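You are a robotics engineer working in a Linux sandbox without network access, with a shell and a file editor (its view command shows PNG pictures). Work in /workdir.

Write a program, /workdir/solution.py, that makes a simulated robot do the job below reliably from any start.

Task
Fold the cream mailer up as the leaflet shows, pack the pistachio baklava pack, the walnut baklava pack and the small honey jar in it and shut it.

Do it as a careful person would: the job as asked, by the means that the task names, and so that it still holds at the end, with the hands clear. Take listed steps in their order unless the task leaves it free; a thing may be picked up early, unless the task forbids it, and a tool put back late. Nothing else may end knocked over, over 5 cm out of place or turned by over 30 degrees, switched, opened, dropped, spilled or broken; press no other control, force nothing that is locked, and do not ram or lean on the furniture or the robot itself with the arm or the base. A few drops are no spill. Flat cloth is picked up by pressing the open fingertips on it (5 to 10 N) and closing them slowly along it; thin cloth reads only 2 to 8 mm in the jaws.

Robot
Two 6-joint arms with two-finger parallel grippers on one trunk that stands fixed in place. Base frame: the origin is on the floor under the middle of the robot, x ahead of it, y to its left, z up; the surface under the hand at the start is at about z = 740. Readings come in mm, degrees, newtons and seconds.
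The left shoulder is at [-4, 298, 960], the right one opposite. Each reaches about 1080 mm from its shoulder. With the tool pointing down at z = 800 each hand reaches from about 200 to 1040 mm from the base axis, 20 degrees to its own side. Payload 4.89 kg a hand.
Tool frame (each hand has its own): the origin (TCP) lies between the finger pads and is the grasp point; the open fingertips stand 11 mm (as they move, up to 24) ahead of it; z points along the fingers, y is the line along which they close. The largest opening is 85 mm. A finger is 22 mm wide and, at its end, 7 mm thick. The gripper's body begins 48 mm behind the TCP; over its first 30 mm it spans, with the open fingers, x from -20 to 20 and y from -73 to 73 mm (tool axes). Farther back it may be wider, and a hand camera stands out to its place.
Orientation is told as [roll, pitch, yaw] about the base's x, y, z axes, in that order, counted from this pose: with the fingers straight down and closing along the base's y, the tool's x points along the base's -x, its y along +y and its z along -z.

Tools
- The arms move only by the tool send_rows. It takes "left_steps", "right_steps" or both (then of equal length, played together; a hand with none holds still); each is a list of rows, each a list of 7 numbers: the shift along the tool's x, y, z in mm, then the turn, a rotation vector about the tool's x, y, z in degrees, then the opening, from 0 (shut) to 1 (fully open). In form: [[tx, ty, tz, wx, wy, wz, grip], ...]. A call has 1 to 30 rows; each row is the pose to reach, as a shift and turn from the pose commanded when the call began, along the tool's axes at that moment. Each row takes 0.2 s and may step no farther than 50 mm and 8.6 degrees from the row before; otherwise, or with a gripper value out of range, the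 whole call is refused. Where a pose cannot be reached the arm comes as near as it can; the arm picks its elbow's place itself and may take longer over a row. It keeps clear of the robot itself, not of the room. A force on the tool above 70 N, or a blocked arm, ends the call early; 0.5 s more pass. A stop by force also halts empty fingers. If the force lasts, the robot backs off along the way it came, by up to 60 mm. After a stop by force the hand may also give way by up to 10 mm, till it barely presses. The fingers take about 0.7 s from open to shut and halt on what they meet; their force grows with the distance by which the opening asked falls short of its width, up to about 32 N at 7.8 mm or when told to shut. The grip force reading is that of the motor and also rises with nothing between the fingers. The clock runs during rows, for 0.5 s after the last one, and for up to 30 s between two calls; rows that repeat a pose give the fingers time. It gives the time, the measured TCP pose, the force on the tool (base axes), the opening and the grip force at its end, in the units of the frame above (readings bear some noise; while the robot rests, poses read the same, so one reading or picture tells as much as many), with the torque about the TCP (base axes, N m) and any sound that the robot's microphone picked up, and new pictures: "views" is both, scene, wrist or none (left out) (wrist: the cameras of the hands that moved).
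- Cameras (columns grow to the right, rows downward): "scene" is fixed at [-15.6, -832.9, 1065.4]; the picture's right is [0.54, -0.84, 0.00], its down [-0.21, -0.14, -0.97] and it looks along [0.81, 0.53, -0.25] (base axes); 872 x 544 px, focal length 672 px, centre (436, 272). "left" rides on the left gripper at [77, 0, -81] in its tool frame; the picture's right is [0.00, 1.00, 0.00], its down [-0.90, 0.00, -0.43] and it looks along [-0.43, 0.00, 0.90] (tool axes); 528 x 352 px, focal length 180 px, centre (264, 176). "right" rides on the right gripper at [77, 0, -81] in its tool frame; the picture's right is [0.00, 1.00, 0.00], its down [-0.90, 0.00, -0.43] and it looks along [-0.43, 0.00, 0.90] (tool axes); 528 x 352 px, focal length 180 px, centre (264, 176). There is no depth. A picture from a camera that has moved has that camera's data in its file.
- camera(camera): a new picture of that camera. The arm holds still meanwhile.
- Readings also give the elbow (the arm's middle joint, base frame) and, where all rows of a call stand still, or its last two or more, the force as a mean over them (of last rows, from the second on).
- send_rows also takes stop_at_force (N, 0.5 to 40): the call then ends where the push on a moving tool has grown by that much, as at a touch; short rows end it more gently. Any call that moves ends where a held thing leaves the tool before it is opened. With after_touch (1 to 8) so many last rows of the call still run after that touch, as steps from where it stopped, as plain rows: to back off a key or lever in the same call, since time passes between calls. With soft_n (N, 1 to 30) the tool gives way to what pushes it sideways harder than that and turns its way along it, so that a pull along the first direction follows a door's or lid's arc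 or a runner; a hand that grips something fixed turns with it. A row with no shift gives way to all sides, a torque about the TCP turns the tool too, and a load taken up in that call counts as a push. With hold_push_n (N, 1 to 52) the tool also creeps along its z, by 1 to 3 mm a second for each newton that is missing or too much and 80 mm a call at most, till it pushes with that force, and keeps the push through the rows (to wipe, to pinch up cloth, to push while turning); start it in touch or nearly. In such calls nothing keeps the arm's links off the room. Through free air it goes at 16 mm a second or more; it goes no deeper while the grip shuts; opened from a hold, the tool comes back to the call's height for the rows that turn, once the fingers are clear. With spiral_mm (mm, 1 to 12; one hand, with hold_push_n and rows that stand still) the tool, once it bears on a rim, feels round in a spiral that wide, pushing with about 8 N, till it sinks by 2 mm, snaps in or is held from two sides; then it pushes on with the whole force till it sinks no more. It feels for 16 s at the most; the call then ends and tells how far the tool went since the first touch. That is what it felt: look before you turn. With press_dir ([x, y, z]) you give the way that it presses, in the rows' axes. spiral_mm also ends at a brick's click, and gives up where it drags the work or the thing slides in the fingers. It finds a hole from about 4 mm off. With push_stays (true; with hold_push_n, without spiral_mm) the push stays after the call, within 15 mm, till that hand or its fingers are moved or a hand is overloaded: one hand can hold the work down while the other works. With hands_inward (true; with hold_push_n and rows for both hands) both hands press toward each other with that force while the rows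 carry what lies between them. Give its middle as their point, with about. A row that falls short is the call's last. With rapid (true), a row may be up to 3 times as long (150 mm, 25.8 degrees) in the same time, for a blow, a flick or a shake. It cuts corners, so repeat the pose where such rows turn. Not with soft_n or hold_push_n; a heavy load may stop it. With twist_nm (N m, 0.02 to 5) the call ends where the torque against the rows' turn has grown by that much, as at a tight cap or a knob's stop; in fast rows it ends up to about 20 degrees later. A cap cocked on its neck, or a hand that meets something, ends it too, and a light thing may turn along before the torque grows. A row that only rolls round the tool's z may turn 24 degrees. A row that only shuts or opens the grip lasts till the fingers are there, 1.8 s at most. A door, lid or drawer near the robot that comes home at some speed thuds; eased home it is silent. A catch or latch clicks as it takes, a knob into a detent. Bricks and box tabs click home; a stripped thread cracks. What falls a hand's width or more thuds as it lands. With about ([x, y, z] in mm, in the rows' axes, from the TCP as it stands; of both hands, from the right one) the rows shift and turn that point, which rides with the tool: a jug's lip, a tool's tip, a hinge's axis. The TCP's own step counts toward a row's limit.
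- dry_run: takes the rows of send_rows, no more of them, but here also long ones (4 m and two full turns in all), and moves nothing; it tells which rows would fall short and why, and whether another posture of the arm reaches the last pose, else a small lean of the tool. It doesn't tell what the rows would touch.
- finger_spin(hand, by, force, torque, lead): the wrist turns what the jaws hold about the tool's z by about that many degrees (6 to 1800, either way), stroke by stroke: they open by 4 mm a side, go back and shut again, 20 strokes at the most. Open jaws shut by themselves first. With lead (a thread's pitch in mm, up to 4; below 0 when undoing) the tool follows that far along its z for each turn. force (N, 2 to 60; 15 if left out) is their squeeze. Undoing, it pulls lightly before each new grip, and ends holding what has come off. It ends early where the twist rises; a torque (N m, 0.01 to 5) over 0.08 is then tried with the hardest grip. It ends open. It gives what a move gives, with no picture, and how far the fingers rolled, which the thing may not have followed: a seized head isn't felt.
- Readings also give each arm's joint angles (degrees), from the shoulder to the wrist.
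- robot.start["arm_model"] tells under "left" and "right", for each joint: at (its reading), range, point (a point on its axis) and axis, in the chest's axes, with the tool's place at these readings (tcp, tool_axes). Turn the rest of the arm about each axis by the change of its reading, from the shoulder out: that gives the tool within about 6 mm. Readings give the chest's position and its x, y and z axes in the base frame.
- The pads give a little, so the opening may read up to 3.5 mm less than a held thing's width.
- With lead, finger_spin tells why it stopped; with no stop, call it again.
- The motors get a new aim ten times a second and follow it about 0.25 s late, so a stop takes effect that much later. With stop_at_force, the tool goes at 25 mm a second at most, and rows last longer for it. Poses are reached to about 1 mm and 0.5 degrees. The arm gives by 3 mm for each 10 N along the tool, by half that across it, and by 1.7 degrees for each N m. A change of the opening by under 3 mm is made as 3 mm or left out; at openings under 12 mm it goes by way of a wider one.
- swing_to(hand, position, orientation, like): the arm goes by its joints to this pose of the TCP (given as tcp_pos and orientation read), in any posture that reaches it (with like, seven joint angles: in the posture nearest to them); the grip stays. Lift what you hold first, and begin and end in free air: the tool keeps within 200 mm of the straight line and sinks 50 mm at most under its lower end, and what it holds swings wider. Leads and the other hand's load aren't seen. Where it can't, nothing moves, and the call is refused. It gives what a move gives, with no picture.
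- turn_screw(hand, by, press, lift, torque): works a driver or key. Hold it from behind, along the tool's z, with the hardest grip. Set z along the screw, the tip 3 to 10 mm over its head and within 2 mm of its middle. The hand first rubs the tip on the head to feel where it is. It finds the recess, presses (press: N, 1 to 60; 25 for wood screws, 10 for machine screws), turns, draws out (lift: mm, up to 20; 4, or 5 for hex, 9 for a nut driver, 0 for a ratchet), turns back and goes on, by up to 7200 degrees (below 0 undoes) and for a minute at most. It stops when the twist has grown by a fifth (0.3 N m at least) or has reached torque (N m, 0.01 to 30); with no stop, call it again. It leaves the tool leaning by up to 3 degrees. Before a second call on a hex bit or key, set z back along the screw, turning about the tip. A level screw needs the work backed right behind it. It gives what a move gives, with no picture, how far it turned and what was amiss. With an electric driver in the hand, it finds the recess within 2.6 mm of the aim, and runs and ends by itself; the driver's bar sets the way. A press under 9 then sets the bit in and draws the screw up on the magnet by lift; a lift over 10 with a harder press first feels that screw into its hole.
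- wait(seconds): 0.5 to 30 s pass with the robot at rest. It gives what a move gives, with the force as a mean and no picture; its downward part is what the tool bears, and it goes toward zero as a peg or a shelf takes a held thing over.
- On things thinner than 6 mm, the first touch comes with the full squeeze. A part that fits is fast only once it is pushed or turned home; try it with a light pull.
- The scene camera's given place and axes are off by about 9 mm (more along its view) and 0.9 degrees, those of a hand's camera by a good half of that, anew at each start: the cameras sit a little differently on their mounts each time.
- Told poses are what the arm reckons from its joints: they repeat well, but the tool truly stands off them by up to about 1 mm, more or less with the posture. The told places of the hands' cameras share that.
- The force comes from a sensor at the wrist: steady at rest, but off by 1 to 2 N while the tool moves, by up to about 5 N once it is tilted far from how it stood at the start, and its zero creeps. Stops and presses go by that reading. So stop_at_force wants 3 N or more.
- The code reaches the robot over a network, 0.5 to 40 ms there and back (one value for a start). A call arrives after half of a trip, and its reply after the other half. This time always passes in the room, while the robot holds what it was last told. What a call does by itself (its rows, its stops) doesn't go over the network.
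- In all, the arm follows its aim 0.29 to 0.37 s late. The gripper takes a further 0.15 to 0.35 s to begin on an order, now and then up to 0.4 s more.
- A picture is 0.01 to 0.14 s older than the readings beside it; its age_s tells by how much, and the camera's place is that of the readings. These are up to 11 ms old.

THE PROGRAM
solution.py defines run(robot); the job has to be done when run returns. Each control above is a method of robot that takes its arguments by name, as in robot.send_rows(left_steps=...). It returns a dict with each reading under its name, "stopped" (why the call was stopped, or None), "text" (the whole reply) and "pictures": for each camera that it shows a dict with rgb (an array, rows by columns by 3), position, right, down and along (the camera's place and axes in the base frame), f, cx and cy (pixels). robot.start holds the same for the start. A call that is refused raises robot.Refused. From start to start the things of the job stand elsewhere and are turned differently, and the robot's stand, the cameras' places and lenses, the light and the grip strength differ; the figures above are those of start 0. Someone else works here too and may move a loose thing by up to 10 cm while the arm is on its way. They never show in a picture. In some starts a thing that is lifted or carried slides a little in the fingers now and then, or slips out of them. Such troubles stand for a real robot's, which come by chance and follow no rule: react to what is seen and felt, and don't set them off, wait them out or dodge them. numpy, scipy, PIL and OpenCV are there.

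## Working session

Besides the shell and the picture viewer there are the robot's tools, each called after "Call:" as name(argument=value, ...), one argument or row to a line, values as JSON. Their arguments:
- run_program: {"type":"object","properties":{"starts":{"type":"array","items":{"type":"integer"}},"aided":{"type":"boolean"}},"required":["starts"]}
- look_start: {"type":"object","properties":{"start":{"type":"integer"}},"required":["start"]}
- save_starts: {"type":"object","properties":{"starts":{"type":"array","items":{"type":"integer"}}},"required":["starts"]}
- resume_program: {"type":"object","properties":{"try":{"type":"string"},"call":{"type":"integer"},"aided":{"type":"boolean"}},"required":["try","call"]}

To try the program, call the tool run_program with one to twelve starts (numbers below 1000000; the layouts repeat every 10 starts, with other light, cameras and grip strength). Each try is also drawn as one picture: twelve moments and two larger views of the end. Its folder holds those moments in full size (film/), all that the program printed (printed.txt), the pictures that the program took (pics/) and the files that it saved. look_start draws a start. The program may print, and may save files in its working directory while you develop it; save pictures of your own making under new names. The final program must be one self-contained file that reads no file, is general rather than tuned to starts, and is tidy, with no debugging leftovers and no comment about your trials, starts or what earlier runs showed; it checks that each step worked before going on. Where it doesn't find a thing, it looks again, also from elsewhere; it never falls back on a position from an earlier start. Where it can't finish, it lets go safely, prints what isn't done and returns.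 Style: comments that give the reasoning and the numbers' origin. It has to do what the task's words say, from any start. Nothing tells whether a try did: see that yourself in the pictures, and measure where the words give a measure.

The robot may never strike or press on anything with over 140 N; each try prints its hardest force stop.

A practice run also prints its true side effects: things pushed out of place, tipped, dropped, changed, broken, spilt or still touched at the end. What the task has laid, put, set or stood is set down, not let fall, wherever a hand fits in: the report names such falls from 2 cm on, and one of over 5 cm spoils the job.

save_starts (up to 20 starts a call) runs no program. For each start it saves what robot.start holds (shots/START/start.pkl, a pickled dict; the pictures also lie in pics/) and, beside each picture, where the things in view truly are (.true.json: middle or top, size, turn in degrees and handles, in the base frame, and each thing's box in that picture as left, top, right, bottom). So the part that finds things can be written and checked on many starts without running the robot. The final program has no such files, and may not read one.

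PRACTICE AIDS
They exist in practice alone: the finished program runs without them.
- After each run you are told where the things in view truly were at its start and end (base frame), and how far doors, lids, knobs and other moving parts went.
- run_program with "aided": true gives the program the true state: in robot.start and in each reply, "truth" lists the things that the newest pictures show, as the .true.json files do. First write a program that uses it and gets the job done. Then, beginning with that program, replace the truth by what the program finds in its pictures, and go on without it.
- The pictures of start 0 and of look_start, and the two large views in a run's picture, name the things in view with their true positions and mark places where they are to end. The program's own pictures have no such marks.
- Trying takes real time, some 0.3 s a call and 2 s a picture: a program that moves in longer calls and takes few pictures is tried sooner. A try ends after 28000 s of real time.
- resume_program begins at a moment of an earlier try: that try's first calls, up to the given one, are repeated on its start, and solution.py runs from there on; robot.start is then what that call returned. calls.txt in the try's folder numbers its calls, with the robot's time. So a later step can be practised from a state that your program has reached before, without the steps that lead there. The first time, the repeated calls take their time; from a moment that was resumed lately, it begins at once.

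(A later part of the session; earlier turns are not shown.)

```bash
cd /workdir; cat src/40_arms.py src/45_moves.py
```

```text
# ---------------------------------------------------------------- moving

def blend(hand, start, end, stride, degrees=8.0):
    """Poses from `start` to `end`, `stride` mm and `degrees` apart at most.

    The finger direction and the last joint are blended, so that joint never meets its stop.
    """
    (p0, R0), (p1, R1) = start, end
    spins = spin_of(hand, p0, R0), spin_of(hand, p1, R1)
    change = turn_vector(R0.T @ R1)
    count = int(max(1, np.ceil(norm(p1 - p0) / stride), np.ceil(norm(change) / degrees)))
    while True:
        poses = []
        for u in np.arange(1, count + 1) / count:
            p = p0 + (p1 - p0) * u
            if norm(change) < 20 and abs(spins[1] - spins[0]) < 90:
                poses.append((p, R0 @ cv2.Rodrigues(np.radians(change) * u)[0]))
            else:
                along = unit(R0[:, 2] + (R1[:, 2] - R0[:, 2]) * u)
                poses.append((p, with_spin(hand, p, along, spins[0] + (spins[1] - spins[0]) * u)))
        turns = [norm(turn_vector(a[1].T @ b[1])) for a, b in zip([start] + poses, poses)]
        if max(turns) <= 8.3 or count > 200:        # a row may turn 8.6 degrees
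            return poses
        count += 1 + count // 8


def distance_to_hand(points, tcp, R, gap):
    """Least distance from the points to the hand."""
    local = (points - tcp) @ R
    local = local[np.linalg.norm(local - [0, 0, -100], axis=1) < 230]
    least = 80.0
    for middle, axes, half in gripper_parts(gap) if len(local) else ():
        beyond = np.maximum(abs((local - middle) @ axes) - half, 0)
        least = min(least, np.sqrt((beyond ** 2).sum(1).min()))
    return least


def hand_points(tcp, R, gap):
    """Points on the hand: the corners of its parts and the thirds of their long edges."""
    spots = np.vstack([BOX_CORNERS, BOX_CORNERS * [1, 1, 1 / 3]])
    return tcp + np.vstack([m + (spots * half) @ axes.T for m, axes, half in gripper_parts(gap)]) @ R.T


class Arms:
    """The robot's controls in terms of base-frame poses (TCP, axes) and openings in mm."""

    def __init__(self, robot):
        self.robot = robot
        self.readings = dict(robot.start)
        self.aim = {hand: self.pose(hand) for hand in HANDS}
        self.opening = {hand: min(self.gap(hand), 85.0) for hand in HANDS}
        self.holds = {hand: False for hand in HANDS}
        self.fix = {camera: np.zeros(6) for camera in (*HANDS, 'scene')}

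    def take(self, reply):
        self.readings.update({k: v for k, v in reply.items() if v is not None})
        return reply

    def pose(self, hand):
        tilt = Rotation.from_euler('xyz', self.readings[hand + '_orientation'], degrees=True)
        return np.array(self.readings[hand + '_tcp_pos'], float), tilt.as_matrix() @ TOOL_DOWN

    def gap(self, hand):
        return float(self.readings[hand + '_finger_gap'])

    def force(self, hand):
        return np.array(self.readings[hand + '_ft_force'], float)

    def view(self, camera, picture=None):
        if picture is None:
            picture = self.take(self.robot.camera(camera=camera))['pictures'][camera]
        hands = {hand: (*self.pose(hand), self.gap(hand)) for hand in HANDS}
        return View(camera, picture, hands, self.fix[camera])

    def move(self, hand, way, stride=20.0, rest=0, **options):
        """Go through poses (TCP, axes[, opening]), `stride` mm a row, then stay for `rest` rows."""
        steps, here, opening = [], self.aim[hand], self.opening[hand]
        for tcp, R, *asked in way:
            part = blend(hand, here, (tcp, R), stride)
            openings = np.linspace(opening, asked[0] if asked else opening, len(part) + 1)[1:]
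            steps += [(*pose, g) for pose, g in zip(part, openings)]
            here, opening = (tcp, R), openings[-1]
        steps += [(*here, opening)] * rest
        while steps:
            p0, R0 = self.aim[hand]
            # A turn vector is only clear below 180 degrees, so a long turn takes two calls.
            count = next((i for i, s in enumerate(steps[:30]) if norm(turn_vector(R0.T @ s[1])) > 160), 30)
            part, steps = steps[:count], steps[count:]
            rows = [np.r_[R0.T @ (p - p0), turn_vector(R0.T @ R), np.clip(g / 85, 0, 1)].tolist()
                    for p, R, g in part]
            reply = self.take(self.robot.send_rows(**{hand + '_steps': rows}, **options))
            self.aim[hand], self.opening[hand] = part[-1][:2], part[-1][2]
            if reply['stopped'] or 'hold_push_n' in options:
                self.aim[hand] = self.pose(hand)
            if reply['stopped']:
                break
        return reply

    def fly(self, hand, way, stride=45.0, rest=1):
        """Move through free air, where the pose reached is the best reckoning of the aim."""
        reply = self.move(hand, way, stride, rest)
        if 'left the tool' in str(reply['stopped']) and not self.holds[hand]:
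            reply = self.move(hand, way, stride, rest)      # splayed fingers pass for a hold
        self.aim[hand] = self.pose(hand)
        return reply

    def wait(self, seconds):
        self.take(self.robot.wait(seconds=seconds))

    def grip(self, hand, opening):
        return self.move(hand, [(*self.aim[hand], opening)])

    def shift(self, hand, by, stride=20.0):
        tcp, R = self.aim[hand]
        return self.fly(hand, [(tcp + by, R)], stride)

    def press(self, hand, newtons):
        """From just above the work, press down and keep pressing while the other hand moves."""
        down = (self.aim[hand][1].T @ -Z).tolist()
        return self.move(hand, [], rest=7, hold_push_n=newtons, press_dir=down, push_stays=True)


# ---------------------------------------------------------------- the folds, as hand poses
# All are given for the right hand in the box frame and mirrored for the left. The finger and
# camera directions come from a search for the widest clearance between the hand's boxes and
# the card, within both arms' reach.
#
# A crease springs back by 0.455 of its bend plus 4 degrees (measured by bending and letting
# go), so a wall has to be bent to about 150 degrees to stay upright.

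EDGE_Y = -32.0      # the table's edge under the blank: the front wall and a strip hang over it


def on_panel(angles, name, x, y):
    """A point of a panel's outer face (as placed in the flat blank), and the way into the card."""
    R, t = placed(angles)[name]
    return R @ [x, y, 0] + t, R[:, 2]


def pushing(keys, name, angle, angles=None):
    """Hand pose that holds a panel at `angle`; keys: (angle, x, y, fingers, camera)."""
    (x, y), R = between(keys, angle)
    return fingertip_on(*on_panel({**(angles or {}), name: angle}, name, x, y), R), R


def pressing(x, y, R, gap=0.0, height=0.0):
    """Hand pose with the fingertips on the lying card at (x, y), or `height` above it."""
    return fingertip_on(np.array([x, y, CARD + height]), -Z, R, gap), R


def from_front(lean):
    return axes_from(leaning(Y, lean), -Z)


# The hand slips under the wing like a spatula and works in toward the back wall itself.
BACK_KEYS = [(42, 77, 128, -0.86, -0.25, -0.45, -0.25, -0.52, 0.82),
             (60, 77, 113, -0.87, -0.29, -0.40, -0.03, -0.73, 0.68),
             (90, 76, 106, -0.81, -0.29, -0.51, 0.05, -0.90, 0.43),
             (120, 55, 106, -0.69, -0.33, -0.65, 0.32, -0.94, 0.14),
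             (150, 40, 106, -0.60, -0.31, -0.74, 0.54, -0.83, -0.10)]
FRONT_HAND = from_front(47)
FRONT_KEYS = [(angle, -14, y, *FRONT_HAND[:, 2], *FRONT_HAND[:, 0]) for angle, y in ((30, -107), (90, -101))]
FRONT_HOLD = pressing(46, 16, axes_from((-0.48, 0.16, -0.86), (0.22, -0.93, -0.29)))
FLOOR_HOLD = pressing(40, 6, axes_from((-0.22, 0.24, -0.94), (0.84, -0.44, -0.31)))
EAR_KEYS = {'back ear': [(a, 129, 92, -0.33, 0.48, -0.81, 0.35, -0.72, -0.60) for a in (0, 1)],
            'front ear': [(a, 130, -84, -0.31, 0.20, -0.93, -0.05, -0.98, -0.20) for a in (0, 1)]}


def see_saw(edge_y, tilt):
    """Open fingers astride the table's edge: one tips the blank up, the other lays it down again.

    The overbent lid later meets this hand and is bent back a little, which makes room.
    """
    tcp, R = pressing(0, -2, turn(Z, -30) @ from_front(58), 85, 0.5)
    return edge_y * Y + turn(X, tilt) @ tcp, turn(X, tilt) @ R


def jaws(inner_x, outer_x, y, z, lean):
    """Pose and opening with the two pads' faces at these x, and the tips' middle at y and z."""
    R, gap = from_front(lean), outer_x - inner_x
    return np.array([(inner_x + outer_x) / 2, y, z]) - tip_ahead(gap) * R[:, 2], R, gap


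# One finger lifts the side from under its overhang and bends the top fold over; the other then
# comes down outside the wall and keeps it upright while the jaws shut on both layers.
SIDE_LIFT = [jaws(150, 235, -56, -32, 55), jaws(150, 235, -54, 0, 55), jaws(147, 232, -50, 16, 55),
             jaws(138, 223, -38, 30, 52), jaws(122, 207, -34, 46, 48), jaws(104, 189, -32, 56, 45)]
SIDE_OVER = [jaws(112, 197, -32, 80, 42), jaws(108, 193, -30, 105, 38), jaws(90, 175, -28, 112, 35),
             jaws(72, 157, -20, 102, 35), jaws(62, 147, -8, 86, 35), jaws(60, 140, 4, 72, 35)]
SIDE_DOWN = [jaws(66, 138, 14, 58, 35), jaws(70, 134, 20, 44, 35), jaws(66, 116, 22, 42, 35),
             jaws(60, 98, 22, 42, 35), jaws(70, 96, 22, 34, 35), jaws(79, 95, 22, 28, 35)]
```

```bash
cd /workdir; cat src/50_scene.py src/60_job.py
```

```text
# ---------------------------------------------------------------- knowing the scene, getting about

def panel_points(corners):
    low, high = corners.min(0), corners.max(0)
    grid = np.stack(np.meshgrid(*(np.arange(a + 5, b, 10) for a, b in zip(low, high))), -1).reshape(-1, 2)
    points = np.vstack([corners, along_outline(corners, 6)[0], grid[depth_in(corners, grid) > 3]])
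    return np.c_[points, np.full(len(points), CARD / 2)]


PANEL_POINTS = {name: panel_points(panel[3]) for name, panel in PANELS.items()}


def card_points(angles):
    frames = placed(angles)
    return np.vstack([points @ frames[name][0].T + frames[name][1] for name, points in PANEL_POINTS.items()])


def thing_points(name, pose):
    shape = THINGS[name][0]
    rim = along_outline(convex(shape[:, :2]), 8)[0]
    return on_table(pose, prism(np.vstack([rim, rim / 2]), shape[:, 2].max()))


class Scene:
    """What is known of the table, the mailer and the things, and how the hands get about in it."""

    def __init__(self, robot):
        self.arms = Arms(robot)
        self.box = None         # the mailer's pose
        self.angles = {}        # its creases; none listed lie flat
        self.edge = None        # a pose on the table's edge
        self.things = {}        # name: pose

    def in_base(self, side, tcp, R, box=None):
        """Base-frame pose of a right-hand pose in the box frame, mirrored to `side`."""
        box = self.box if box is None else box
        tcp, R = mirrored(side, tcp, R)
        return on_table(box, tcp), turn(Z, box[2]) @ R

    def obstacles(self, hand):
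        other = OTHER[hand]
        points = [hand_points(*self.arms.pose(other), self.arms.opening[other])]
        if self.box is not None:
            points.append(on_table(self.box, card_points(self.angles)))
        return np.vstack(points + [thing_points(*item) for item in self.things.items()])

    def clearance(self, hand, pose, gap, obstacles):
        """Room round the hand at a pose; below 0 where the arm cannot reach it."""
        points = hand_points(*pose, gap)
        over = points[:, 2] - TABLE
        if self.edge is not None:
            over = np.maximum(over, -relative(self.edge, points)[:, 1])
        return min(distance_to_hand(obstacles, *pose, gap), over.min(),
                   4 * (FULL_STRETCH - 3 - stretch(hand, *pose)))

    def travel(self, hand, tcp, R, gap):
        """Take a hand to a pose by the shortest of some detours that keeps it clear."""
        arms, obstacles = self.arms, self.obstacles(hand)
        start, end = arms.aim[hand], (tcp, R)
        gaps = {arms.opening[hand], gap}

        def room(poses):
            return min(self.clearance(hand, pose, g, obstacles) for pose in poses for g in gaps)

        def eased(pose, up, back):
            homeward = unit((SHOULDER[hand] - pose[0]) * [1, 1, 0])
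            return pose[0] + up * Z + back * homeward, pose[1]

        wanted = min(25, room([start, end]) - 2)
        best = (-1e9, None)
        for up, back in ((0, 0), (50, 0), (30, 60), (110, 30), (60, 140), (190, 70), (150, 200), (280, 130)):
            corners = [eased(start, up, back), eased(end, up, back), end] if up else [end]
            poses = [p for a, b in zip([start] + corners, corners) for p in blend(hand, a, b, 18)]
            best = max(best, (room(poses), corners), key=lambda b: b[0])
            if best[0] >= wanted:
                break
        if best[0] < min(wanted, 2):
            raise Trouble(f'the {hand} hand finds no free way')
        way = [(*corner, gap) for corner in best[1]]
        for _ in range(2):
            arms.fly(hand, way, rest=2)
            if norm(arms.pose(hand)[0] - tcp) < 3:
                return
            way = way[-1:]
        raise Trouble(f'the {hand} hand does not get where it should')

    def look(self, hand, target, distance=330, tilt=0, spin=0):
        """A hand camera's view of a point, in the part of the picture that the fingers leave free."""
        toward = unit([-0.27, 0, 1])
        while True:
            tcp = target + 250 * Z
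            for _ in range(3):
                R = with_spin(hand, tcp, leaning(target - SHOULDER[hand], tilt), spin)
                tcp = target - R @ (CAMERA_MOUNT + distance * toward)
            if stretch(hand, tcp, R) < FULL_STRETCH - 30 or tilt > 55:
                break
            tilt += 4
        self.travel(hand, tcp, R, 85)
        return self.arms.view(hand)

    def park(self, hand):
        """Out of the other hand's way: short of the box, to the arm's own side and high up."""
        middle = on_table(self.box, np.zeros(3))
        ahead = unit((middle - SHOULDER[hand]) * [1, 1, 0])
        outward = np.cross(Z, ahead) * np.sign(SHOULDER[hand][1])
        tcp = middle - 250 * ahead + 110 * outward + 290 * Z
        self.travel(hand, tcp, with_spin(hand, tcp, leaning(ahead, 10), 0), 85)

    def near_hand(self, point):
        return min(HANDS, key=lambda hand: norm(point[:2] - SHOULDER[hand][:2]))

    # ------------------------------------------------------------ the first survey

    def spot_blank(self):
        """A rough pose of the flat blank: from the pictures at hand, else by looking about."""
        views = [self.arms.view(c, p) for c, p in self.arms.robot.start['pictures'].items()]
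        spots = [np.array([x, y, TABLE]) for x in (700, 900) for y in (0, -350, 350)]
        while True:
            pose, match = max(map(search_blank, views), key=lambda found: found[1])
            if match > 0.42:        # clutter alone matches up to 0.35
                return pose
            if not spots:
                raise Trouble('the flat mailer is not to be seen')
            spot = spots.pop(0)
            views = [self.look(self.near_hand(spot), spot, 430)]

    def see_blank(self, hand, distance=380, spin=0):
        """Look at the flat blank and note its pose; gives the view."""
        for attempt in range(4):
            view = self.look(hand, on_table(self.box, 60 * Y), distance + 25 * attempt, 0, spin - 30 * attempt)
            pose, agreed = fit_blank(view, self.box)
            if agreed < 0.6:
                pose, agreed = fit_blank(view, search_blank(view)[0])
            if agreed > 0.4:
                self.box = pose
                return view
        raise Trouble('the flat mailer is lost from sight')

    def survey(self):
        """Find the blank, true both hand cameras up on it, then find the edge and the things."""
        self.box = self.spot_blank()
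        near = self.near_hand(self.box)
        seen = []
        for hand in (OTHER[near], near):
            self.park(OTHER[hand])
            for _ in range(3):      # views that disagree mean that the blank was moved meanwhile
                views, poses = [], []
                for distance, spin in ((340, -65), (400, 0), (340, 65)):
                    views.append(self.see_blank(hand, distance, spin))
                    poses.append(self.box)
                fix, pose, misfit = calibrate(views, poses)
                if misfit < 0.45:
                    break
            else:
                raise Trouble(f'the {hand} camera gives no steady view of the mailer')
            self.arms.fix[hand], self.box = fix, pose
            seen += views
        self.edge = find_table_edge(seen, self.box)
        if self.edge is None:
            raise Trouble("the table's edge is not to be seen")
        for name in THINGS:
            self.find(name, seen)

    def find(self, name, views=()):
        """Note a thing's pose: from the given views, else by looking along the table."""
        here = relative(self.edge, on_table(self.box, np.zeros(3)))[0]
        first = 1 if name == JAR else -1
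        spots = [on_table(self.edge, [here + side * x, y, 0])
                 for x, y in ((300, 150), (330, 330), (480, 150)) for side in (first, -first)]
        if name in self.things:
            spots.insert(0, on_table(self.things.pop(name), np.zeros(3)))
        while True:
            fits = [f for f in (find_thing(view, name, self.edge) for view in views) if f]
            if fits:
                self.things[name] = max(fits, key=lambda f: f[1])[0]
                return self.things[name]
            if not spots:
                raise Trouble(f'the {name} is not to be seen')
            spot = spots.pop(0)
            hand = self.near_hand(spot)
            self.park(OTHER[hand])
            views = [self.look(hand, spot, 330, 15)]


# ---------------------------------------------------------------- the job

class Job(Scene):
    """The leaflet's steps, the packing and the shutting."""

    side = 1    # the side from which the back wall is raised; the other hand faces the front

    def work(self, side, poses, gap=0, stride=12.0, **options):
        """Lead a hand through right-hand poses in the box frame, mirrored to its `side`."""
        return self.arms.move(HAND_OF[side], [(*self.in_base(side, *p[:2]), p[2] if len(p) > 2 else gap)
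                                              for p in poses], stride, **options)

    def approach(self, side, pose, offset, gap=0):
        """Travel to a stand-off `offset` (box frame) from a pose."""
        self.travel(HAND_OF[side], *self.in_base(side, pose[0] + offset, pose[1]), gap)

    def leave(self, side, offset):
        self.arms.shift(HAND_OF[side], turn(Z, self.box[2]) @ (np.array(offset) * [side, 1, 1]))

    def edge_y(self, x=0.0):
        """Where the table's edge passes under the box frame's line at x."""
        a, b = relative(self.box, on_table(self.edge, [[0, 0, 0], [100, 0, 0]]))
        return a[1] + (x - a[0]) * (b[1] - a[1]) / (b[0] - a[0])

    # ------------------------------------------------------------ to the table's edge

    def slide_room(self, target):
        """Least room between the things and the card while it slides straight to `target`."""
        change = np.r_[target[:2] - self.box[:2], wrap(target[2] - self.box[2])]
        card = cKDTree(card_points(self.angles)[:, :2])
        return {name: min(card.query(relative(self.box + u * change, thing_points(name, pose))[:, :2])[0].min()
                          for u in np.linspace(0.15, 1, 10))
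                for name, pose in self.things.items()}

    def edge_place(self):
        """Pose at the table's edge, and side, that leave the arms most reach and the things most room."""
        here = relative(self.edge, on_table(self.box, np.zeros(3)))[0]
        things = np.vstack([thing_points(*item) for item in self.things.items()])
        options = []
        for shift in range(-200, 201, 10):
            target = np.r_[on_table(self.edge, [here + shift, -EDGE_Y, 0])[:2], self.edge[2]]
            room = min(self.slide_room(target).values())
            for side in (1, -1):
                poses = [(s, self.in_base(s, *pose, target)) for s, pose in edge_poses(side)]
                spare = min(FULL_STRETCH - stretch(HAND_OF[s], *pose) for s, pose in poses)
                free = min(distance_to_hand(things, *pose, 0) for _, pose in poses)
                margins = np.array([spare / 2, room, free])
                options.append((min(margins.min(), 25) + 0.05 * margins.clip(None, 40).sum() - 0.005 * abs(shift),
                                target, side, margins))
        return max(options, key=lambda o: o[0])[1:]

    def slide_blank(self, target):
        """Slide and turn the flat blank under both fingertips, watching it follow."""
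        arms, hand = self.arms, self.near_hand(target)
        side = 1 if hand == 'right' else -1
        self.park(OTHER[hand])
        # On the narrow side panels the table resists a turn less than the fingers' span can
        # give. Both fingertips must bear, so the hand leans only about their line.
        R = axes_from(leaning(Y, 8), -Y)
        pose = fingertip_on(np.array([TOP_X + 3, 12, CARD + 1]), -Z, R, 85), R
        self.approach(side, pose, 30 * Z, 85)
        self.work(side, [pose], 85, 15)
        arms.press(hand, 12)
        for _ in range(7):
            change = np.r_[target[:2] - self.box[:2], wrap(target[2] - self.box[2])]
            print('  change', change)
            if norm(change[:2]) < 1.5 and abs(change[2]) < 0.6:
                break
            tcp, R = arms.aim[hand]
            grasp = relative(self.box, tcp)
            ahead = change * [1.2, 1.2, 1]      # the card slips and lags by about a quarter
            way = [(on_table(self.box + u * ahead, grasp), turn(Z, u * ahead[2]) @ R)
                   for u in np.linspace(0, 1, 5)[1:]]
            arms.move(hand, way, 8, rest=2, hold_push_n=12, press_dir=(R.T @ -Z).tolist(), push_stays=True)
            view = arms.view(hand)
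            self.box, agreed = max((fit_blank(view, self.box + share * ahead) for share in (0.6, 0.75, 0.9)),
                                   key=lambda fit: fit[1])
            print('  agreed', agreed)
            if agreed < 0.1:
                break
        arms.shift(hand, 40 * Z)
        self.see_blank(hand)

    def bring_to_edge(self):
        """Flat card gives a finger no hold, so its front is slid out over the table's edge."""
        target, self.side, margins = self.edge_place()
        print('place', target, self.side, margins)
        for _ in range(4):
            self.slide_blank(target)
            print('slid', self.box - target, self.edge_y(-135), self.edge_y(135))
            if max(abs(self.edge_y(x) - EDGE_Y) for x in (-135, 135)) < 4:
                return
        raise Trouble("the mailer is not at the table's edge")

    # ------------------------------------------------------------ steps 2 to 5: the walls

    def hold(self, side, pose, newtons=25):
        """Pin the floor down with shut fingers: a crease takes ten times the mailer's weight."""
        self.approach(side, pose, -120 * pose[1][:, 2])
        self.work(side, [(pose[0] - 25 * pose[1][:, 2], pose[1]), (pose[0] + Z, pose[1])], stride=20)
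        self.arms.press(HAND_OF[side], newtons)

    def release(self, side):
        """Take the load off straight up, so as not to drag the card, then back out."""
        hand = HAND_OF[side]
        tcp, R = self.arms.aim[hand]
        self.arms.fly(hand, [(tcp + k * Z, R) for k in (3, 6, 10)] + [(tcp + 20 * Z - 110 * R[:, 2], R)], 30)

    def overbend(self, side, keys, name, start, peak=163):
        """Push a wall over and let it come back; hand and wall give by some 13 degrees."""
        self.work(side, [pushing(keys, name, a) for a in np.linspace(start, peak, 24)])
        self.arms.wait(10)      # a crease held this long comes back 8 degrees less
        self.note('  peak')
        self.work(side, [pushing(keys, name, a) for a in np.linspace(peak - 6, 68, 12)])

    def raise_back_wall(self):
        side, arms = self.side, self.arms
        edge, under = self.edge_y(), pushing(BACK_KEYS, 'back', 42)
        self.approach(side, under, [110, 10, 40])
        self.approach(-side, see_saw(edge, 0), [0, -10, 25], 85)
        self.work(-side, [see_saw(edge, tilt) for tilt in range(0, 38, 4)], 85, 6, rest=1)
        self.note('tipped')
        self.work(side, [(under[0] + [70, 10, 5], under[1]), under], rest=1)
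        self.note('under')
        self.work(-side, [see_saw(edge, tilt) for tilt in range(30, -7, -4)], 85, 6)
        self.note('laid')
        arms.press(HAND_OF[-side], 28)
        self.note('held')
        self.overbend(side, BACK_KEYS, 'back', 46)
        self.note('rest')
        self.leave(side, [90, 30, 60])
        self.release(-side)
        self.angles.update({'back': 84, 'lid': -6, ('wing', side): 10, ('back ear', 1): -12, ('back ear', -1): -12})

    def raise_front_wall(self):
        side = self.side
        self.hold(side, FRONT_HOLD, 30)
        self.see_box(-side)
        under = pushing(FRONT_KEYS, 'front', -20)
        self.approach(-side, under, [0, -35, -5])
        self.work(-side, [under])
        self.overbend(-side, FRONT_KEYS, 'front', -10)
        self.leave(-side, [0, -50, 50])
        self.angles.update({'front': 84, ('front ear', 1): -12, ('front ear', -1): -12})
        self.see_box(-side)
        self.release(side)

    def fold_ear(self, side, name):
        """Sweep an ear round with a fingertip; from 140 degrees it comes back to about 72."""
        walls = {wall: self.angles[wall] for wall in ('front', 'back')}
        sweep = [pushing(EAR_KEYS[name], (name, 1), a, walls) for a in np.linspace(self.angles[name, side] - 14, 145, 16)]
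        self.approach(side, sweep[0], [45, 0, 10])
        self.work(side, sweep, rest=1)
        self.note('  peak')
        tcp, R = sweep[-6]
        self.work(side, sweep[-2:-7:-1] + [(tcp - 45 * R[:, 2] + [8, 0, 0], R), (tcp - 100 * R[:, 2], R)])
        self.angles[name, side] = 72

    def roll_side(self, side):
        self.approach(side, SIDE_LIFT[0], [0, -45, 10], 85)
        for tag, way in (('lift', SIDE_LIFT), ('over', SIDE_OVER), ('down', SIDE_DOWN)):
            for i, pose in enumerate(way):
                self.work(side, [pose], stride=8, rest=1)
                self.note('  %s %d' % (tag, i))
        self.work(side, [jaws(88, 92, 22, 28, 35)], 0, rest=4)
        print('gap', self.arms.gap(HAND_OF[side]))
        self.note('pinched')
        tcp, R, _ = jaws(74, 106, 22, 28, 35)
        self.work(side, [(tcp, R)], 32, rest=3)
        self.note('opened')
        self.work(side, [(tcp - 100 * R[:, 2], R)], 32, 20)
        self.angles.update({(name, side): 90 for name in ('outer', 'top', 'inner', 'front ear', 'back ear')})

    def fold_ears(self, side):
        self.hold(-side, FLOOR_HOLD)
        self.see_box(side)
        for name in EAR_KEYS:
            self.fold_ear(side, name)
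            self.see_box(side)
        self.release(-side)

    def fold_side(self, side):
        self.hold(-side, FLOOR_HOLD)
        self.see_box(side)
        self.roll_side(side)
        self.see_box(side)
        self.release(-side)


def edge_poses(side):
    """(hand's side, pose) for the most stretched and lowest poses at the table's edge."""
    tcp, R = pushing(BACK_KEYS, 'back', 42)
    poses = [(side, (tcp + [x, x / 7, 0], R)) for x in (0, 35, 70)] + [(side, pushing(BACK_KEYS, 'back', 60))]
    return poses + [(s, pose) for s in (1, -1) for pose in (
        FLOOR_HOLD, pushing(EAR_KEYS['back ear'], ('back ear', 1), -30, {'back': 84}))]
```

```bash
cd /workdir; cat dev/hooks.py dev/extra.py dev/mk.py dev/load.py; cat dev/opt.py; cat dev/o4.py; ls runs/019_start8 runs/019_start8/film runs/019_start8/pics; cat runs/019_start8/printed.txt
```

```text
# ======== dev hooks
import pickle
np.set_printoptions(precision=1, suppress=True, linewidth=200)
TRUTH = {}; SEEN = set(); KEEP = []
_take = Arms.take
def take(self, reply):
    if reply.get('truth'):
        SEEN.clear()
        for t in reply['truth']: TRUTH[t['name']] = t; SEEN.add(t['name'])
    extra = [l for l in reply.get('text', '').split('\n') if l and not l.startswith(('left', 'right', 't:', 'chest', 'stops so', 'age', 'pict', 'taken'))]
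    if extra and 'push' not in ' '.join(extra)[:60]: print('   !', ' / '.join(extra)[:230])
    return _take(self, reply)
Arms.take = take
def key_of(n):
    w = n[13:].split(); s = {'left': -1, 'right': 1}.get(w[0])
    if s: return {'front ear': 'front ear', 'back ear': 'back ear', 'outer wall': 'outer', 'wall top': 'top', 'inner wall': 'inner', 'lid wing': 'wing'}[' '.join(w[1:])], s
    return w[0]
def short(k): return k if isinstance(k, str) else ''.join(w[0] for w in k[0].split()) + 'LR'[k[1] > 0]
def true_angles(seen=True): return {key_of(n): t['now'] for n, t in TRUTH.items() if 'now' in t and (n in SEEN or not seen)}
def true_box():
    m = TRUTH['cream mailer']; return np.array([*m['centre'][:2], m['yaw']], float)
def note(self, tag, cam='scene'):
    F = {h: (self.arms.force(h) @ turn(Z, self.box[2])).round(1).tolist() for h in HANDS}
    if cam: self.arms.view(cam)
    if not TRUTH: return print(tag, F)
    d = true_box() - self.box; d[2] = wrap(d[2]); d[:2] = d[:2] @ turn(Z, self.box[2])[:2, :2]
    print(tag, 'L', F['left'], 'R', F['right'], 'box', d if 'cream mailer' in SEEN else '?', 'tilt', TRUTH['cream mailer'].get('tilt'),
          ' '.join('%s=%.0f' % (short(k), a) for k, a in true_angles().items() if abs(a) > 1.4))
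Job.note = note
def state(job): return repr({'box': job.box.round(2).tolist(), 'angles': job.angles, 'edge': job.edge.round(2).tolist(), 'side': job.side, 'things': {n: p.round(1).tolist() for n, p in job.things.items()}, 'fix': {h: f.round(2).tolist() for h, f in job.arms.fix.items()}, 'opening': {h: float(g) for h, g in job.arms.opening.items()}})
def mark(job, tag):
    job.arms.take(job.arms.robot.wait(seconds=.5)); open('marks.txt', 'a').write('%s|%.1f|%s\n' % (tag, job.arms.readings['t'], state(job)))
def restore(job, S):
    job.box = np.array(S['box']); job.angles = S['angles']; job.edge = np.array(S['edge']); job.side = S['side']
    job.things = {n: np.array(p) for n, p in S['things'].items()}; job.arms.fix = {h: np.array(f) for h, f in S['fix'].items()}; job.arms.opening = S['opening']
def run(robot):
    job = Job(robot)
    if RESUME: restore(job, RESUME)
    for step in STEPS:
        try: exec(step, globals(), {'j': job})
        except Trouble as e: print('TROUBLE', step, e); break
        mark(job, step)
    if KEEP: pickle.dump(KEEP, open('keep.pkl', 'wb'))
def box_view(self, side, eye=(190, -170, 220), target=(20, 10, 35)):
    hand = HAND_OF[side]; eye = np.array(eye, float); sight = unit(np.array(target) - eye)
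    R0 = axes_from(sight, -Z); R = R0 @ turn(Y, 18)
    self.travel(hand, *self.in_base(side, eye - R @ CAMERA_MOUNT, R), 85)
    return self.arms.view(hand)
def see_box(self, side):
    v = box_view(self, side); hand = HAND_OF[side]
    KEEP.append(dict(camera=hand, picture=v.picture, hands={h: (*self.arms.pose(h), self.arms.gap(h)) for h in HANDS}, fix=self.arms.fix[hand], box=self.box.copy(), angles=dict(self.angles), tbox=true_box(), tang=true_angles(False), seen=list(true_angles()), edge=self.edge, things={n: TRUTH.get(n) for n in THINGS}))
    self.note('see', None); self.box = true_box(); self.angles.update({k: a for k, a in true_angles().items() if abs(a) > 1 or k in self.angles})
Job.see_box = see_box
def crease_test(j):
    j.hold(1, FRONT_HOLD, 30); j.see_box(-1)
    P = lambda a: pushing(FRONT_KEYS, 'front', a)
    j.approach(-1, P(60), [0, -50, 30]); j.work(-1, [P(60)])
    def cyc(tag, peak, secs, low=66):
        j.work(-1, [P(a) for a in np.linspace(70, peak, 12)], rest=3); j.note(tag + ' peak')
        if secs: j.arms.take(j.arms.robot.wait(seconds=secs)); j.note('   after hold')
        j.work(-1, [P(a) for a in np.linspace(peak - 6, low, 10)]); j.note('   rest')
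    cyc('again', 164, 0); cyc('again', 164, 0); cyc('hold10', 164, 10); cyc('hold25', 164, 25)
    j.arms.take(j.arms.robot.wait(seconds=20)); j.note('later')
"""mk.py [run:mark] step... -> solution.py (dev build); prints the call to resume from"""
import sys,glob,re
a=sys.argv[1:]; S='None'
if re.match(r'\d+_start\d+:',a[0]):
    run,tag=a.pop(0).split(':',1); L=[l.split('|') for l in open(f'/workdir/runs/{run}/marks.txt') if tag in l.split('|')[0]][-1]; S=L[2].strip()
    c=[l.split() for l in open(f'/workdir/runs/{run}/calls.txt') if 'wait' in l]; print('resume',run,'call',min(c,key=lambda w:abs(float(w[1])-float(L[1])))[0])
src=''.join(open(f).read() for f in sorted(glob.glob('/workdir/src/*.py')))
out=src+open('/workdir/dev/hooks.py').read()+open('/workdir/dev/extra.py').read()+'\nRESUME = %s\nSTEPS = %r\n'%(S.replace('np.float64',''),[s if '(' in s else 'j.%s()'%s for s in a])
compile(out,'solution.py','exec'); open('/workdir/solution.py','w').write(out)
import glob,pickle,json,sys,time
exec(''.join(open(f).read() for f in sorted(glob.glob('/workdir/src/*.py'))))
np.set_printoptions(precision=1,suppress=True,linewidth=170)
def shot(s):
    th={}
    for f in glob.glob(f'/workdir/shots/{s}/pics/*.true.json'):
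        for t in json.load(open(f))['things']: th[t['name']]=t
    return pickle.load(open(f'/workdir/shots/{s}/start.pkl','rb')),th
def tp(t): return np.array([*t['centre'][:2],t['yaw']])
def dp(a,b): d=np.array(a,float)-b; d[2]=wrap(d[2]); return d
def hands_of(st): return {h:(np.array(st[h+'_tcp_pos']),Rotation.from_euler('xyz',st[h+'_orientation'],degrees=True).as_matrix()@TOOL_DOWN,st[h+'_finger_gap']) for h in HANDS}
exec(open('/workdir/dev/load.py').read())
def _pts(c):
    e=along_outline(c,4)[0]; lo,hi=c.min(0),c.max(0)
    g=np.stack(np.meshgrid(np.arange(lo[0]+4,hi[0],8),np.arange(lo[1]+4,hi[1],8)),-1).reshape(-1,2)
    p=np.vstack([c,e,g[depth_in(c,g)>2]]); return np.c_[p,np.full(len(p),1.5)]
PP={n:_pts(p[3]) for n,p in PANELS.items()}
_cc={}
def cloud(ang,skip=()):
    k=(tuple(sorted((str(a),round(b,1)) for a,b in ang.items())),str(skip))
    if k not in _cc:
        F=placed(ang); N=[n for n in PP if n not in skip]
        _cc[k]=np.vstack([PP[n]@F[n][0].T+F[n][1] for n in N]),[n for n in N for _ in PP[n]]
    return _cc[k]
_gc={}
def parts(gap):
    k=round(gap)
    if k not in _gc:
        P=gripper_parts(k); _gc[k]=tuple(np.array([p[i] for p in P]) for i in range(3))+(np.array([m+(BOX_CORNERS*h)@a.T for m,a,h in P]),)
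    return _gc[k]
PN=['pad','back','link','coupler','inner','driver']*2+['palm','palm2','wrist','plug','bracket','camera']
def sdf(P,tcp,R,gap):
    m,a,h,_=parts(gap); L=(P-tcp)@R
    q=abs((L[None]-m[:,None])@a)-h[:,None]
    return np.linalg.norm(np.maximum(q,0),axis=2)+np.minimum(q.max(2),0)      # parts x points
def hand_points(tcp,R,gap):
    m,a,h,c=parts(gap); c=np.concatenate([c,(c+c[:,[1,0,3,2,5,4,7,6]])/2,(c*3+c[:,[1,0,3,2,5,4,7,6]])/4],1); return c.reshape(-1,3)@R.T+tcp
# stands: box pose in the base frame
CFG={'A':[(600,-308,-135),(680,-227,-135),(692,270,-90),(641,230,-90)],
     'B':[(690,-310,-108),(730,-260,-108),(750,150,-82),(700,150,-82)]}
def arm_terms(hand,cfg,tcp,R):
    M=turn(Z,cfg[2]); p=on_table(cfg,tcp); Rw=M@R; z=Rw[:,2]
    w=p-242*z-SHOULDER[hand]; sw=np.arctan2(w[1],w[0])-np.arcsin(WRIST_SIDE[hand]/max(140,norm(w[:2])))
    sing=np.degrees(np.arccos(abs(z@[-np.sin(sw),np.cos(sw),0])))
    link=wrist_link(hand,p,z)[0]
    return stretch(hand,p,Rw),spin_of(hand,p,Rw),sing,min([q[2]+220 for q in (w,w-100*link) if relative(cfg,q+SHOULDER[hand])[1]>-110]+[300])
def terms(st,cfgs,sides,show=False):
    """st: dict ang,tcp,R,gap,contact(list),other(tcp,R,gap),edge,skip,extra"""
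    P,names=cloud(st['ang'],st.get('skip',()))
    if 'tilt' in st: P=(P-[0,st['edge'],0])@turn(X,st['tilt']).T+[0,st['edge'],0]
    if 'extra' in st: P=np.vstack([P,st['extra']]); names=names+['extra']*len(st['extra'])
    tcp,R,gap=st['tcp'],st['R'],st.get('gap',0)
    near=np.flatnonzero(np.linalg.norm(P-(tcp-70*R[:,2]),axis=1)<150); P=P[near]
    r=[0.]*18; txt=''
    if len(P):
        d=sdf(P,tcp,R,gap)-1.5; req=np.full(len(P),float(st.get('want',9)))
        for c in st.get('contact',[]): req=np.minimum(req,.16*(np.linalg.norm(P-c,axis=1)-20))
        v=req-d; v[:,req<0]=-9; r=list(np.maximum(v.max(1),0)); i,j=np.unravel_index(v.argmax(),v.shape)
        txt='%s/%s %.0f(%.0f)'%(PN[i],names[near[j]],d[i,j],req[j])
    c=parts(gap)[3]@R.T+tcp; E=st.get('edge',-999); dz=c[...,2]; dy=E-c[...,1]
    t=np.where((dz>0)&(dy>0),np.hypot(dz,dy),np.maximum(dz,dy)).min(1); want=np.array([st.get('low',4),st.get('low',4),8,10,10,10]*2+[12]*6)
    r+=list(np.maximum(want-t,0)); txt+=' | table %s %.0f'%(PN[(want-t).argmax()],t[(want-t).argmax()])
    q=hand_points(tcp,R,gap); out=(q[:,1]>-15)&((abs(q[:,0])>225)|((q[:,1]>150)&(abs(q[:,0])>190)))
    h=q[out,2].min() if out.any() else 99; r.append(max(45-h,0)); txt+=' things %.0f'%min(h,99)
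    r+=list(st.get('more',[]))
    if 'slope' in st: r.append(max(R[2,2]+np.sin(np.radians(st['slope'])),0)*200)
    if 'other' in st:
        o=sdf(hand_points(*st['other']),tcp,R,gap).min(); o=min(o,sdf(hand_points(tcp,R,gap),*st['other']).min()); r.append(max(25-o,0)*.5); txt+=' | other %.0f'%o
    A=np.array([arm_terms(HAND_OF[s*st.get('hand',1)],c,*mirrored(s,tcp,R)) for s in sides for c in cfgs])
    r+=list(np.maximum(A[:,0]-790,0)*.3)+list(np.maximum(abs(A[:,1])-150,0)*.3)+list(np.maximum(25-A[:,2],0)*.4)+list(np.maximum(105-A[:,3],0)*.2)
    txt+=' | reach %d spin %d..%d sing %d low %d'%(A[:,0].max(),A[:,1].min(),A[:,1].max(),A[:,2].min(),A[:,3].min())
    return txt if show else r
def tune(keys,step,ats,cfg,sides=(1,),free=None,smooth=.04,iters=25,lock=()):
    """keys: rows (at, values..., along, camera); free: {column:(lo,hi)}"""
    keys=np.array(keys,float); R0=[axes_from(k[-6:-3],k[-3:]) for k in keys]; n=len(keys); free=free or {}; cols=list(free)
    def build(x):
        K=keys.copy(); x=x.reshape(n,-1)
        for i in range(n):
            if i not in lock:
                R=R0[i]@cv2.Rodrigues(np.radians(x[i,:3]))[0]; K[i,-6:-3]=R[:,2]; K[i,-3:]=R[:,0]; K[i,cols]+=x[i,3:]
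        return K
    memo={}
    def res(x):
        K=build(x); r=[]
        for a in ats:
            i=min(max(np.searchsorted(K[:,0],a)-1,0),n-2); k=(a,K[i:i+2].tobytes())
            if k not in memo: memo[k]=terms(step(K,a),CFG[cfg],sides)
            r+=memo[k]
        Rs=[axes_from(k[-6:-3],k[-3:]) for k in K]
        for a,b in zip(Rs,Rs[1:]): r+=list(turn_vector(a.T@b)*smooth)
        for c in cols: r+=list(np.maximum(free[c][0]-K[:,c],0)*2+np.maximum(K[:,c]-free[c][1],0)*2)
        return np.r_[r,x*.008]
    x=np.zeros(n*(3+len(cols))); r=res(x); lam=.05
    for it in range(iters):
        h=.5 if it<iters-8 else .15
        J=np.array([(res(x+e*h)-res(x-e*h))/(2*h) for e in np.eye(len(x))]).T; memo.clear()
        for _ in range(8):
            d=np.linalg.solve(J.T@J+lam*np.eye(len(x)),-J.T@r); r2=res(x+d)
            if r2@r2<r@r: break
            lam*=4
        if r2@r2>=r@r*.998: break
        x,r=x+d,r2; lam/=5
    K=build(x); K[:,-6:]=K[:,-6:].round(2); K[:,:-6]=K[:,:-6].round(0); print('cost %.1f'%(r@r)); report(K,step,ats,cfg,sides); return K
def report(K,step,ats,cfg,sides=(1,),every=2):
    for k in K: print('    ('+', '.join('%g'%v for v in k)+'),')
    for a in list(ats)[::-1][::every][::-1]: print('%4d'%a,terms(step(K,a),CFG[cfg],sides,True))
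def at_panel(ang,name,x,y,z=0):
    F,t=placed(ang)[name]; return F@[x,y,z]+t,F[:,2]
def ears(wall):   # ears levered back by an overbent wall
    return float(np.interp(wall,[134,141.5,150,156],[0,-14,-38,-45]))
exec(open('/workdir/dev/opt.py').read())
B={'back':86,'front':86,'lid':-6,('wing',1):10,('wing',-1):10,('back ear',1):75,('back ear',-1):75,('front ear',1):75,('front ear',-1):75}
DONE={**B,'back':90,'front':90,('outer',1):90,('top',1):90,('inner',1):90,('back ear',1):90,('front ear',1):90}
RB=axes_from((-0.33,0.48,-0.8),(0.3,-0.75,-0.6)); RF=axes_from((-0.3,0.2,-0.93),-Y); RS=axes_from(leaning(Y,35),-Z)
def ear(name,sg,R,r,z,a):
    ang={**B,(name,1):a}; c,n=at_panel(ang,(name,1),EAR_X+r,sg*(WALL_Y+z)); return fingertip_on(c,n,R),R,0
W=[ear('back ear',1,RB,40,35,140),ear('front ear',-1,RF,40,27,140),(np.array([70,15,35])-20*RS[:,2],RS,50),(np.array([100,0,70])-15*RS[:,2],RS,70)]
W=[(*mirrored(-1,p,R),g) for p,R,g in W]
def one(H): return [H[0],(1e3,*H[0][1:])]
def hold(H,a):
    (x,y),R=between(one(H),0); c=np.array([x,y,3]); p=fingertip_on(c,-Z,R)
    return dict(ang=[B,DONE][a%2],tcp=p,R=R,contact=[c],other=W[a//2],edge=-30,low=-9,want=8)
for cam in eval(sys.argv[1]):
    k=(0,35,10,-.2,.2,-.95,*cam); tune([k,(1e3,*k[1:])],hold,range(8),'A',(1,-1),free={1:(20,50),2:(-10,30)},smooth=0,lock=(1,))
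runs/019_start8:
calls.txt
film
film.png
keep.pkl
marks.txt
pics
printed.txt
solution.py

runs/019_start8/film:
00_61s.png
01_73s.png
02_79s.png
03_87s.png
04_100s.png
05_115s.png
06_143s.png
07_152s.png
08_181s.png
09_191s.png
10_220s.png
11_230s.png

runs/019_start8/pics:
060_scene.json
060_scene.png
062_scene.json
062_scene.png
064_scene.json
064_scene.png
066_scene.json
066_scene.png
071_scene.json
071_scene.png
073_scene.json
073_scene.png
079_left.json
079_left.png
087_left.json
087_left.png
094_scene.json
094_scene.png
098_left.json
098_left.png
107_left.json
107_left.png
110_scene.json
110_scene.png
113_left.json
113_left.png
117_scene.json
117_scene.png
120_left.json
120_left.png
128_right.json
128_right.png
132_scene.json
132_scene.png
135_right.json
135_right.png
139_scene.json
139_scene.png
142_right.json
142_right.png
tipped L [0.5, 0.2, 2.7] R [0.6, 0.3, -1.0] box [ 0.8 -7.4  0.2] tilt 36 
under L [0.5, -0.2, 3.1] R [0.6, -0.1, -1.1] box [ 0.8 -7.4  0.2] tilt 36 
laid L [2.9, 0.2, 11.2] R [0.6, 0.1, -2.7] box [ 0.8 -3.2  0.2] tilt 20 wR=12 lid=4 back=9
held L [2.3, 3.3, 26.3] R [1.8, 0.4, -1.0] box [ 0.1 -2.5  0.2] tilt 11 wR=22 lid=6 back=18
  peak L [0.0, -1.3, 28.1] R [6.2, 5.0, 15.4] box [-0.6 -3.2  0.2] tilt 0 beR=-42 wR=8 lid=-25 back=150
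rest L [1.4, -0.6, 28.9] R [0.3, 0.1, -1.1] box [-0.6 -3.2  0.2] tilt 0 beR=-21 wR=8 lid=-10 back=87
see L [-0.2, -0.9, -1.0] R [0.2, 0.2, -1.2] box [ 0.8 -6.  -0.8] tilt 0 beR=-21 wR=8 lid=-10 back=87
see L [-0.8, -0.6, -0.9] R [2.2, -2.4, 30.1] box [0. 0. 0.] tilt 0 beR=-21 wR=8 lid=-10 back=87 beL=-21
  peak L [-0.1, -4.0, 8.0] R [2.9, 2.3, 30.5] box [-0.8  3.5 -1. ] tilt 0 beR=-21 wR=8 lid=-10 back=86 feR=-50 feL=-50 front=152
see L [-0.7, -1.1, -1.2] R [2.2, 1.7, 30.9] box [-0.8  3.5 -1. ] tilt 0 beR=-21 wR=8 lid=-10 back=86 feR=-26 feL=-26 front=90 beL=-21
see L [-0.6, -1.4, -1.0] R [3.9, -2.9, 23.4] box [ 1.5 -1.4  0. ] tilt 0 beR=-21 wR=8 lid=-10 back=86 feR=-26 front=90 beL=-21
  peak L [-0.9, -1.4, -1.0] R [3.7, -3.1, 25.9] box [-0.7  0.7  0. ] tilt 0 beR=-21 lid=-10 back=81 feR=-26 feL=-26 front=90 beL=-22
see L [-1.0, -0.9, -0.8] R [3.6, -2.3, 25.8] box [-0.7  0.7  0. ] tilt 0 beR=-21 wR=8 lid=-10 back=81 feR=-26 front=90 beL=-22
  peak L [-1.7, 0.1, -0.2] R [3.2, -2.3, 25.9] box [0. 0. 0.] tilt 0 beR=-21 lid=-10 back=81 feR=-26 feL=143 front=87 beL=-22
see L [-1.2, -0.9, -0.7] R [2.8, -2.3, 25.6] box [0. 0. 0.] tilt 0 beR=-21 wR=8 lid=-10 back=81 feR=-26 feL=73 front=85 beL=-22
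see L [0.7, -8.7, 24.6] R [0.9, 0.1, -1.6] box [0.7 0.7 0. ] tilt 0 beR=-21 lid=-10 back=81 feL=73 front=85 beL=-22
  peak L [-2.4, -5.3, 23.7] R [1.1, -0.1, -1.3] box [-2.2  2.   1. ] tilt 0 beR=-22 wR=8 lid=-10 back=80 feR=-26 feL=73 front=85 beL=-22
see L [-2.4, -6.2, 25.5] R [1.0, -0.2, -1.1] box [-2.2  2.   1. ] tilt 0 beR=-22 lid=-10 back=80 feL=73 front=85 beL=-22
  peak L [-2.2, -5.1, 25.5] R [1.2, 0.7, -0.6] box [0. 0. 0.] tilt 0 beR=-22 lid=-10 back=80 feR=144 feL=73 front=87 beL=-22
see L [-2.0, -4.4, 25.3] R [1.1, 0.1, -1.6] box [0. 0. 0.] tilt 0 beR=-22 lid=-10 back=80 feR=74 feL=73 front=85 beL=-22
```

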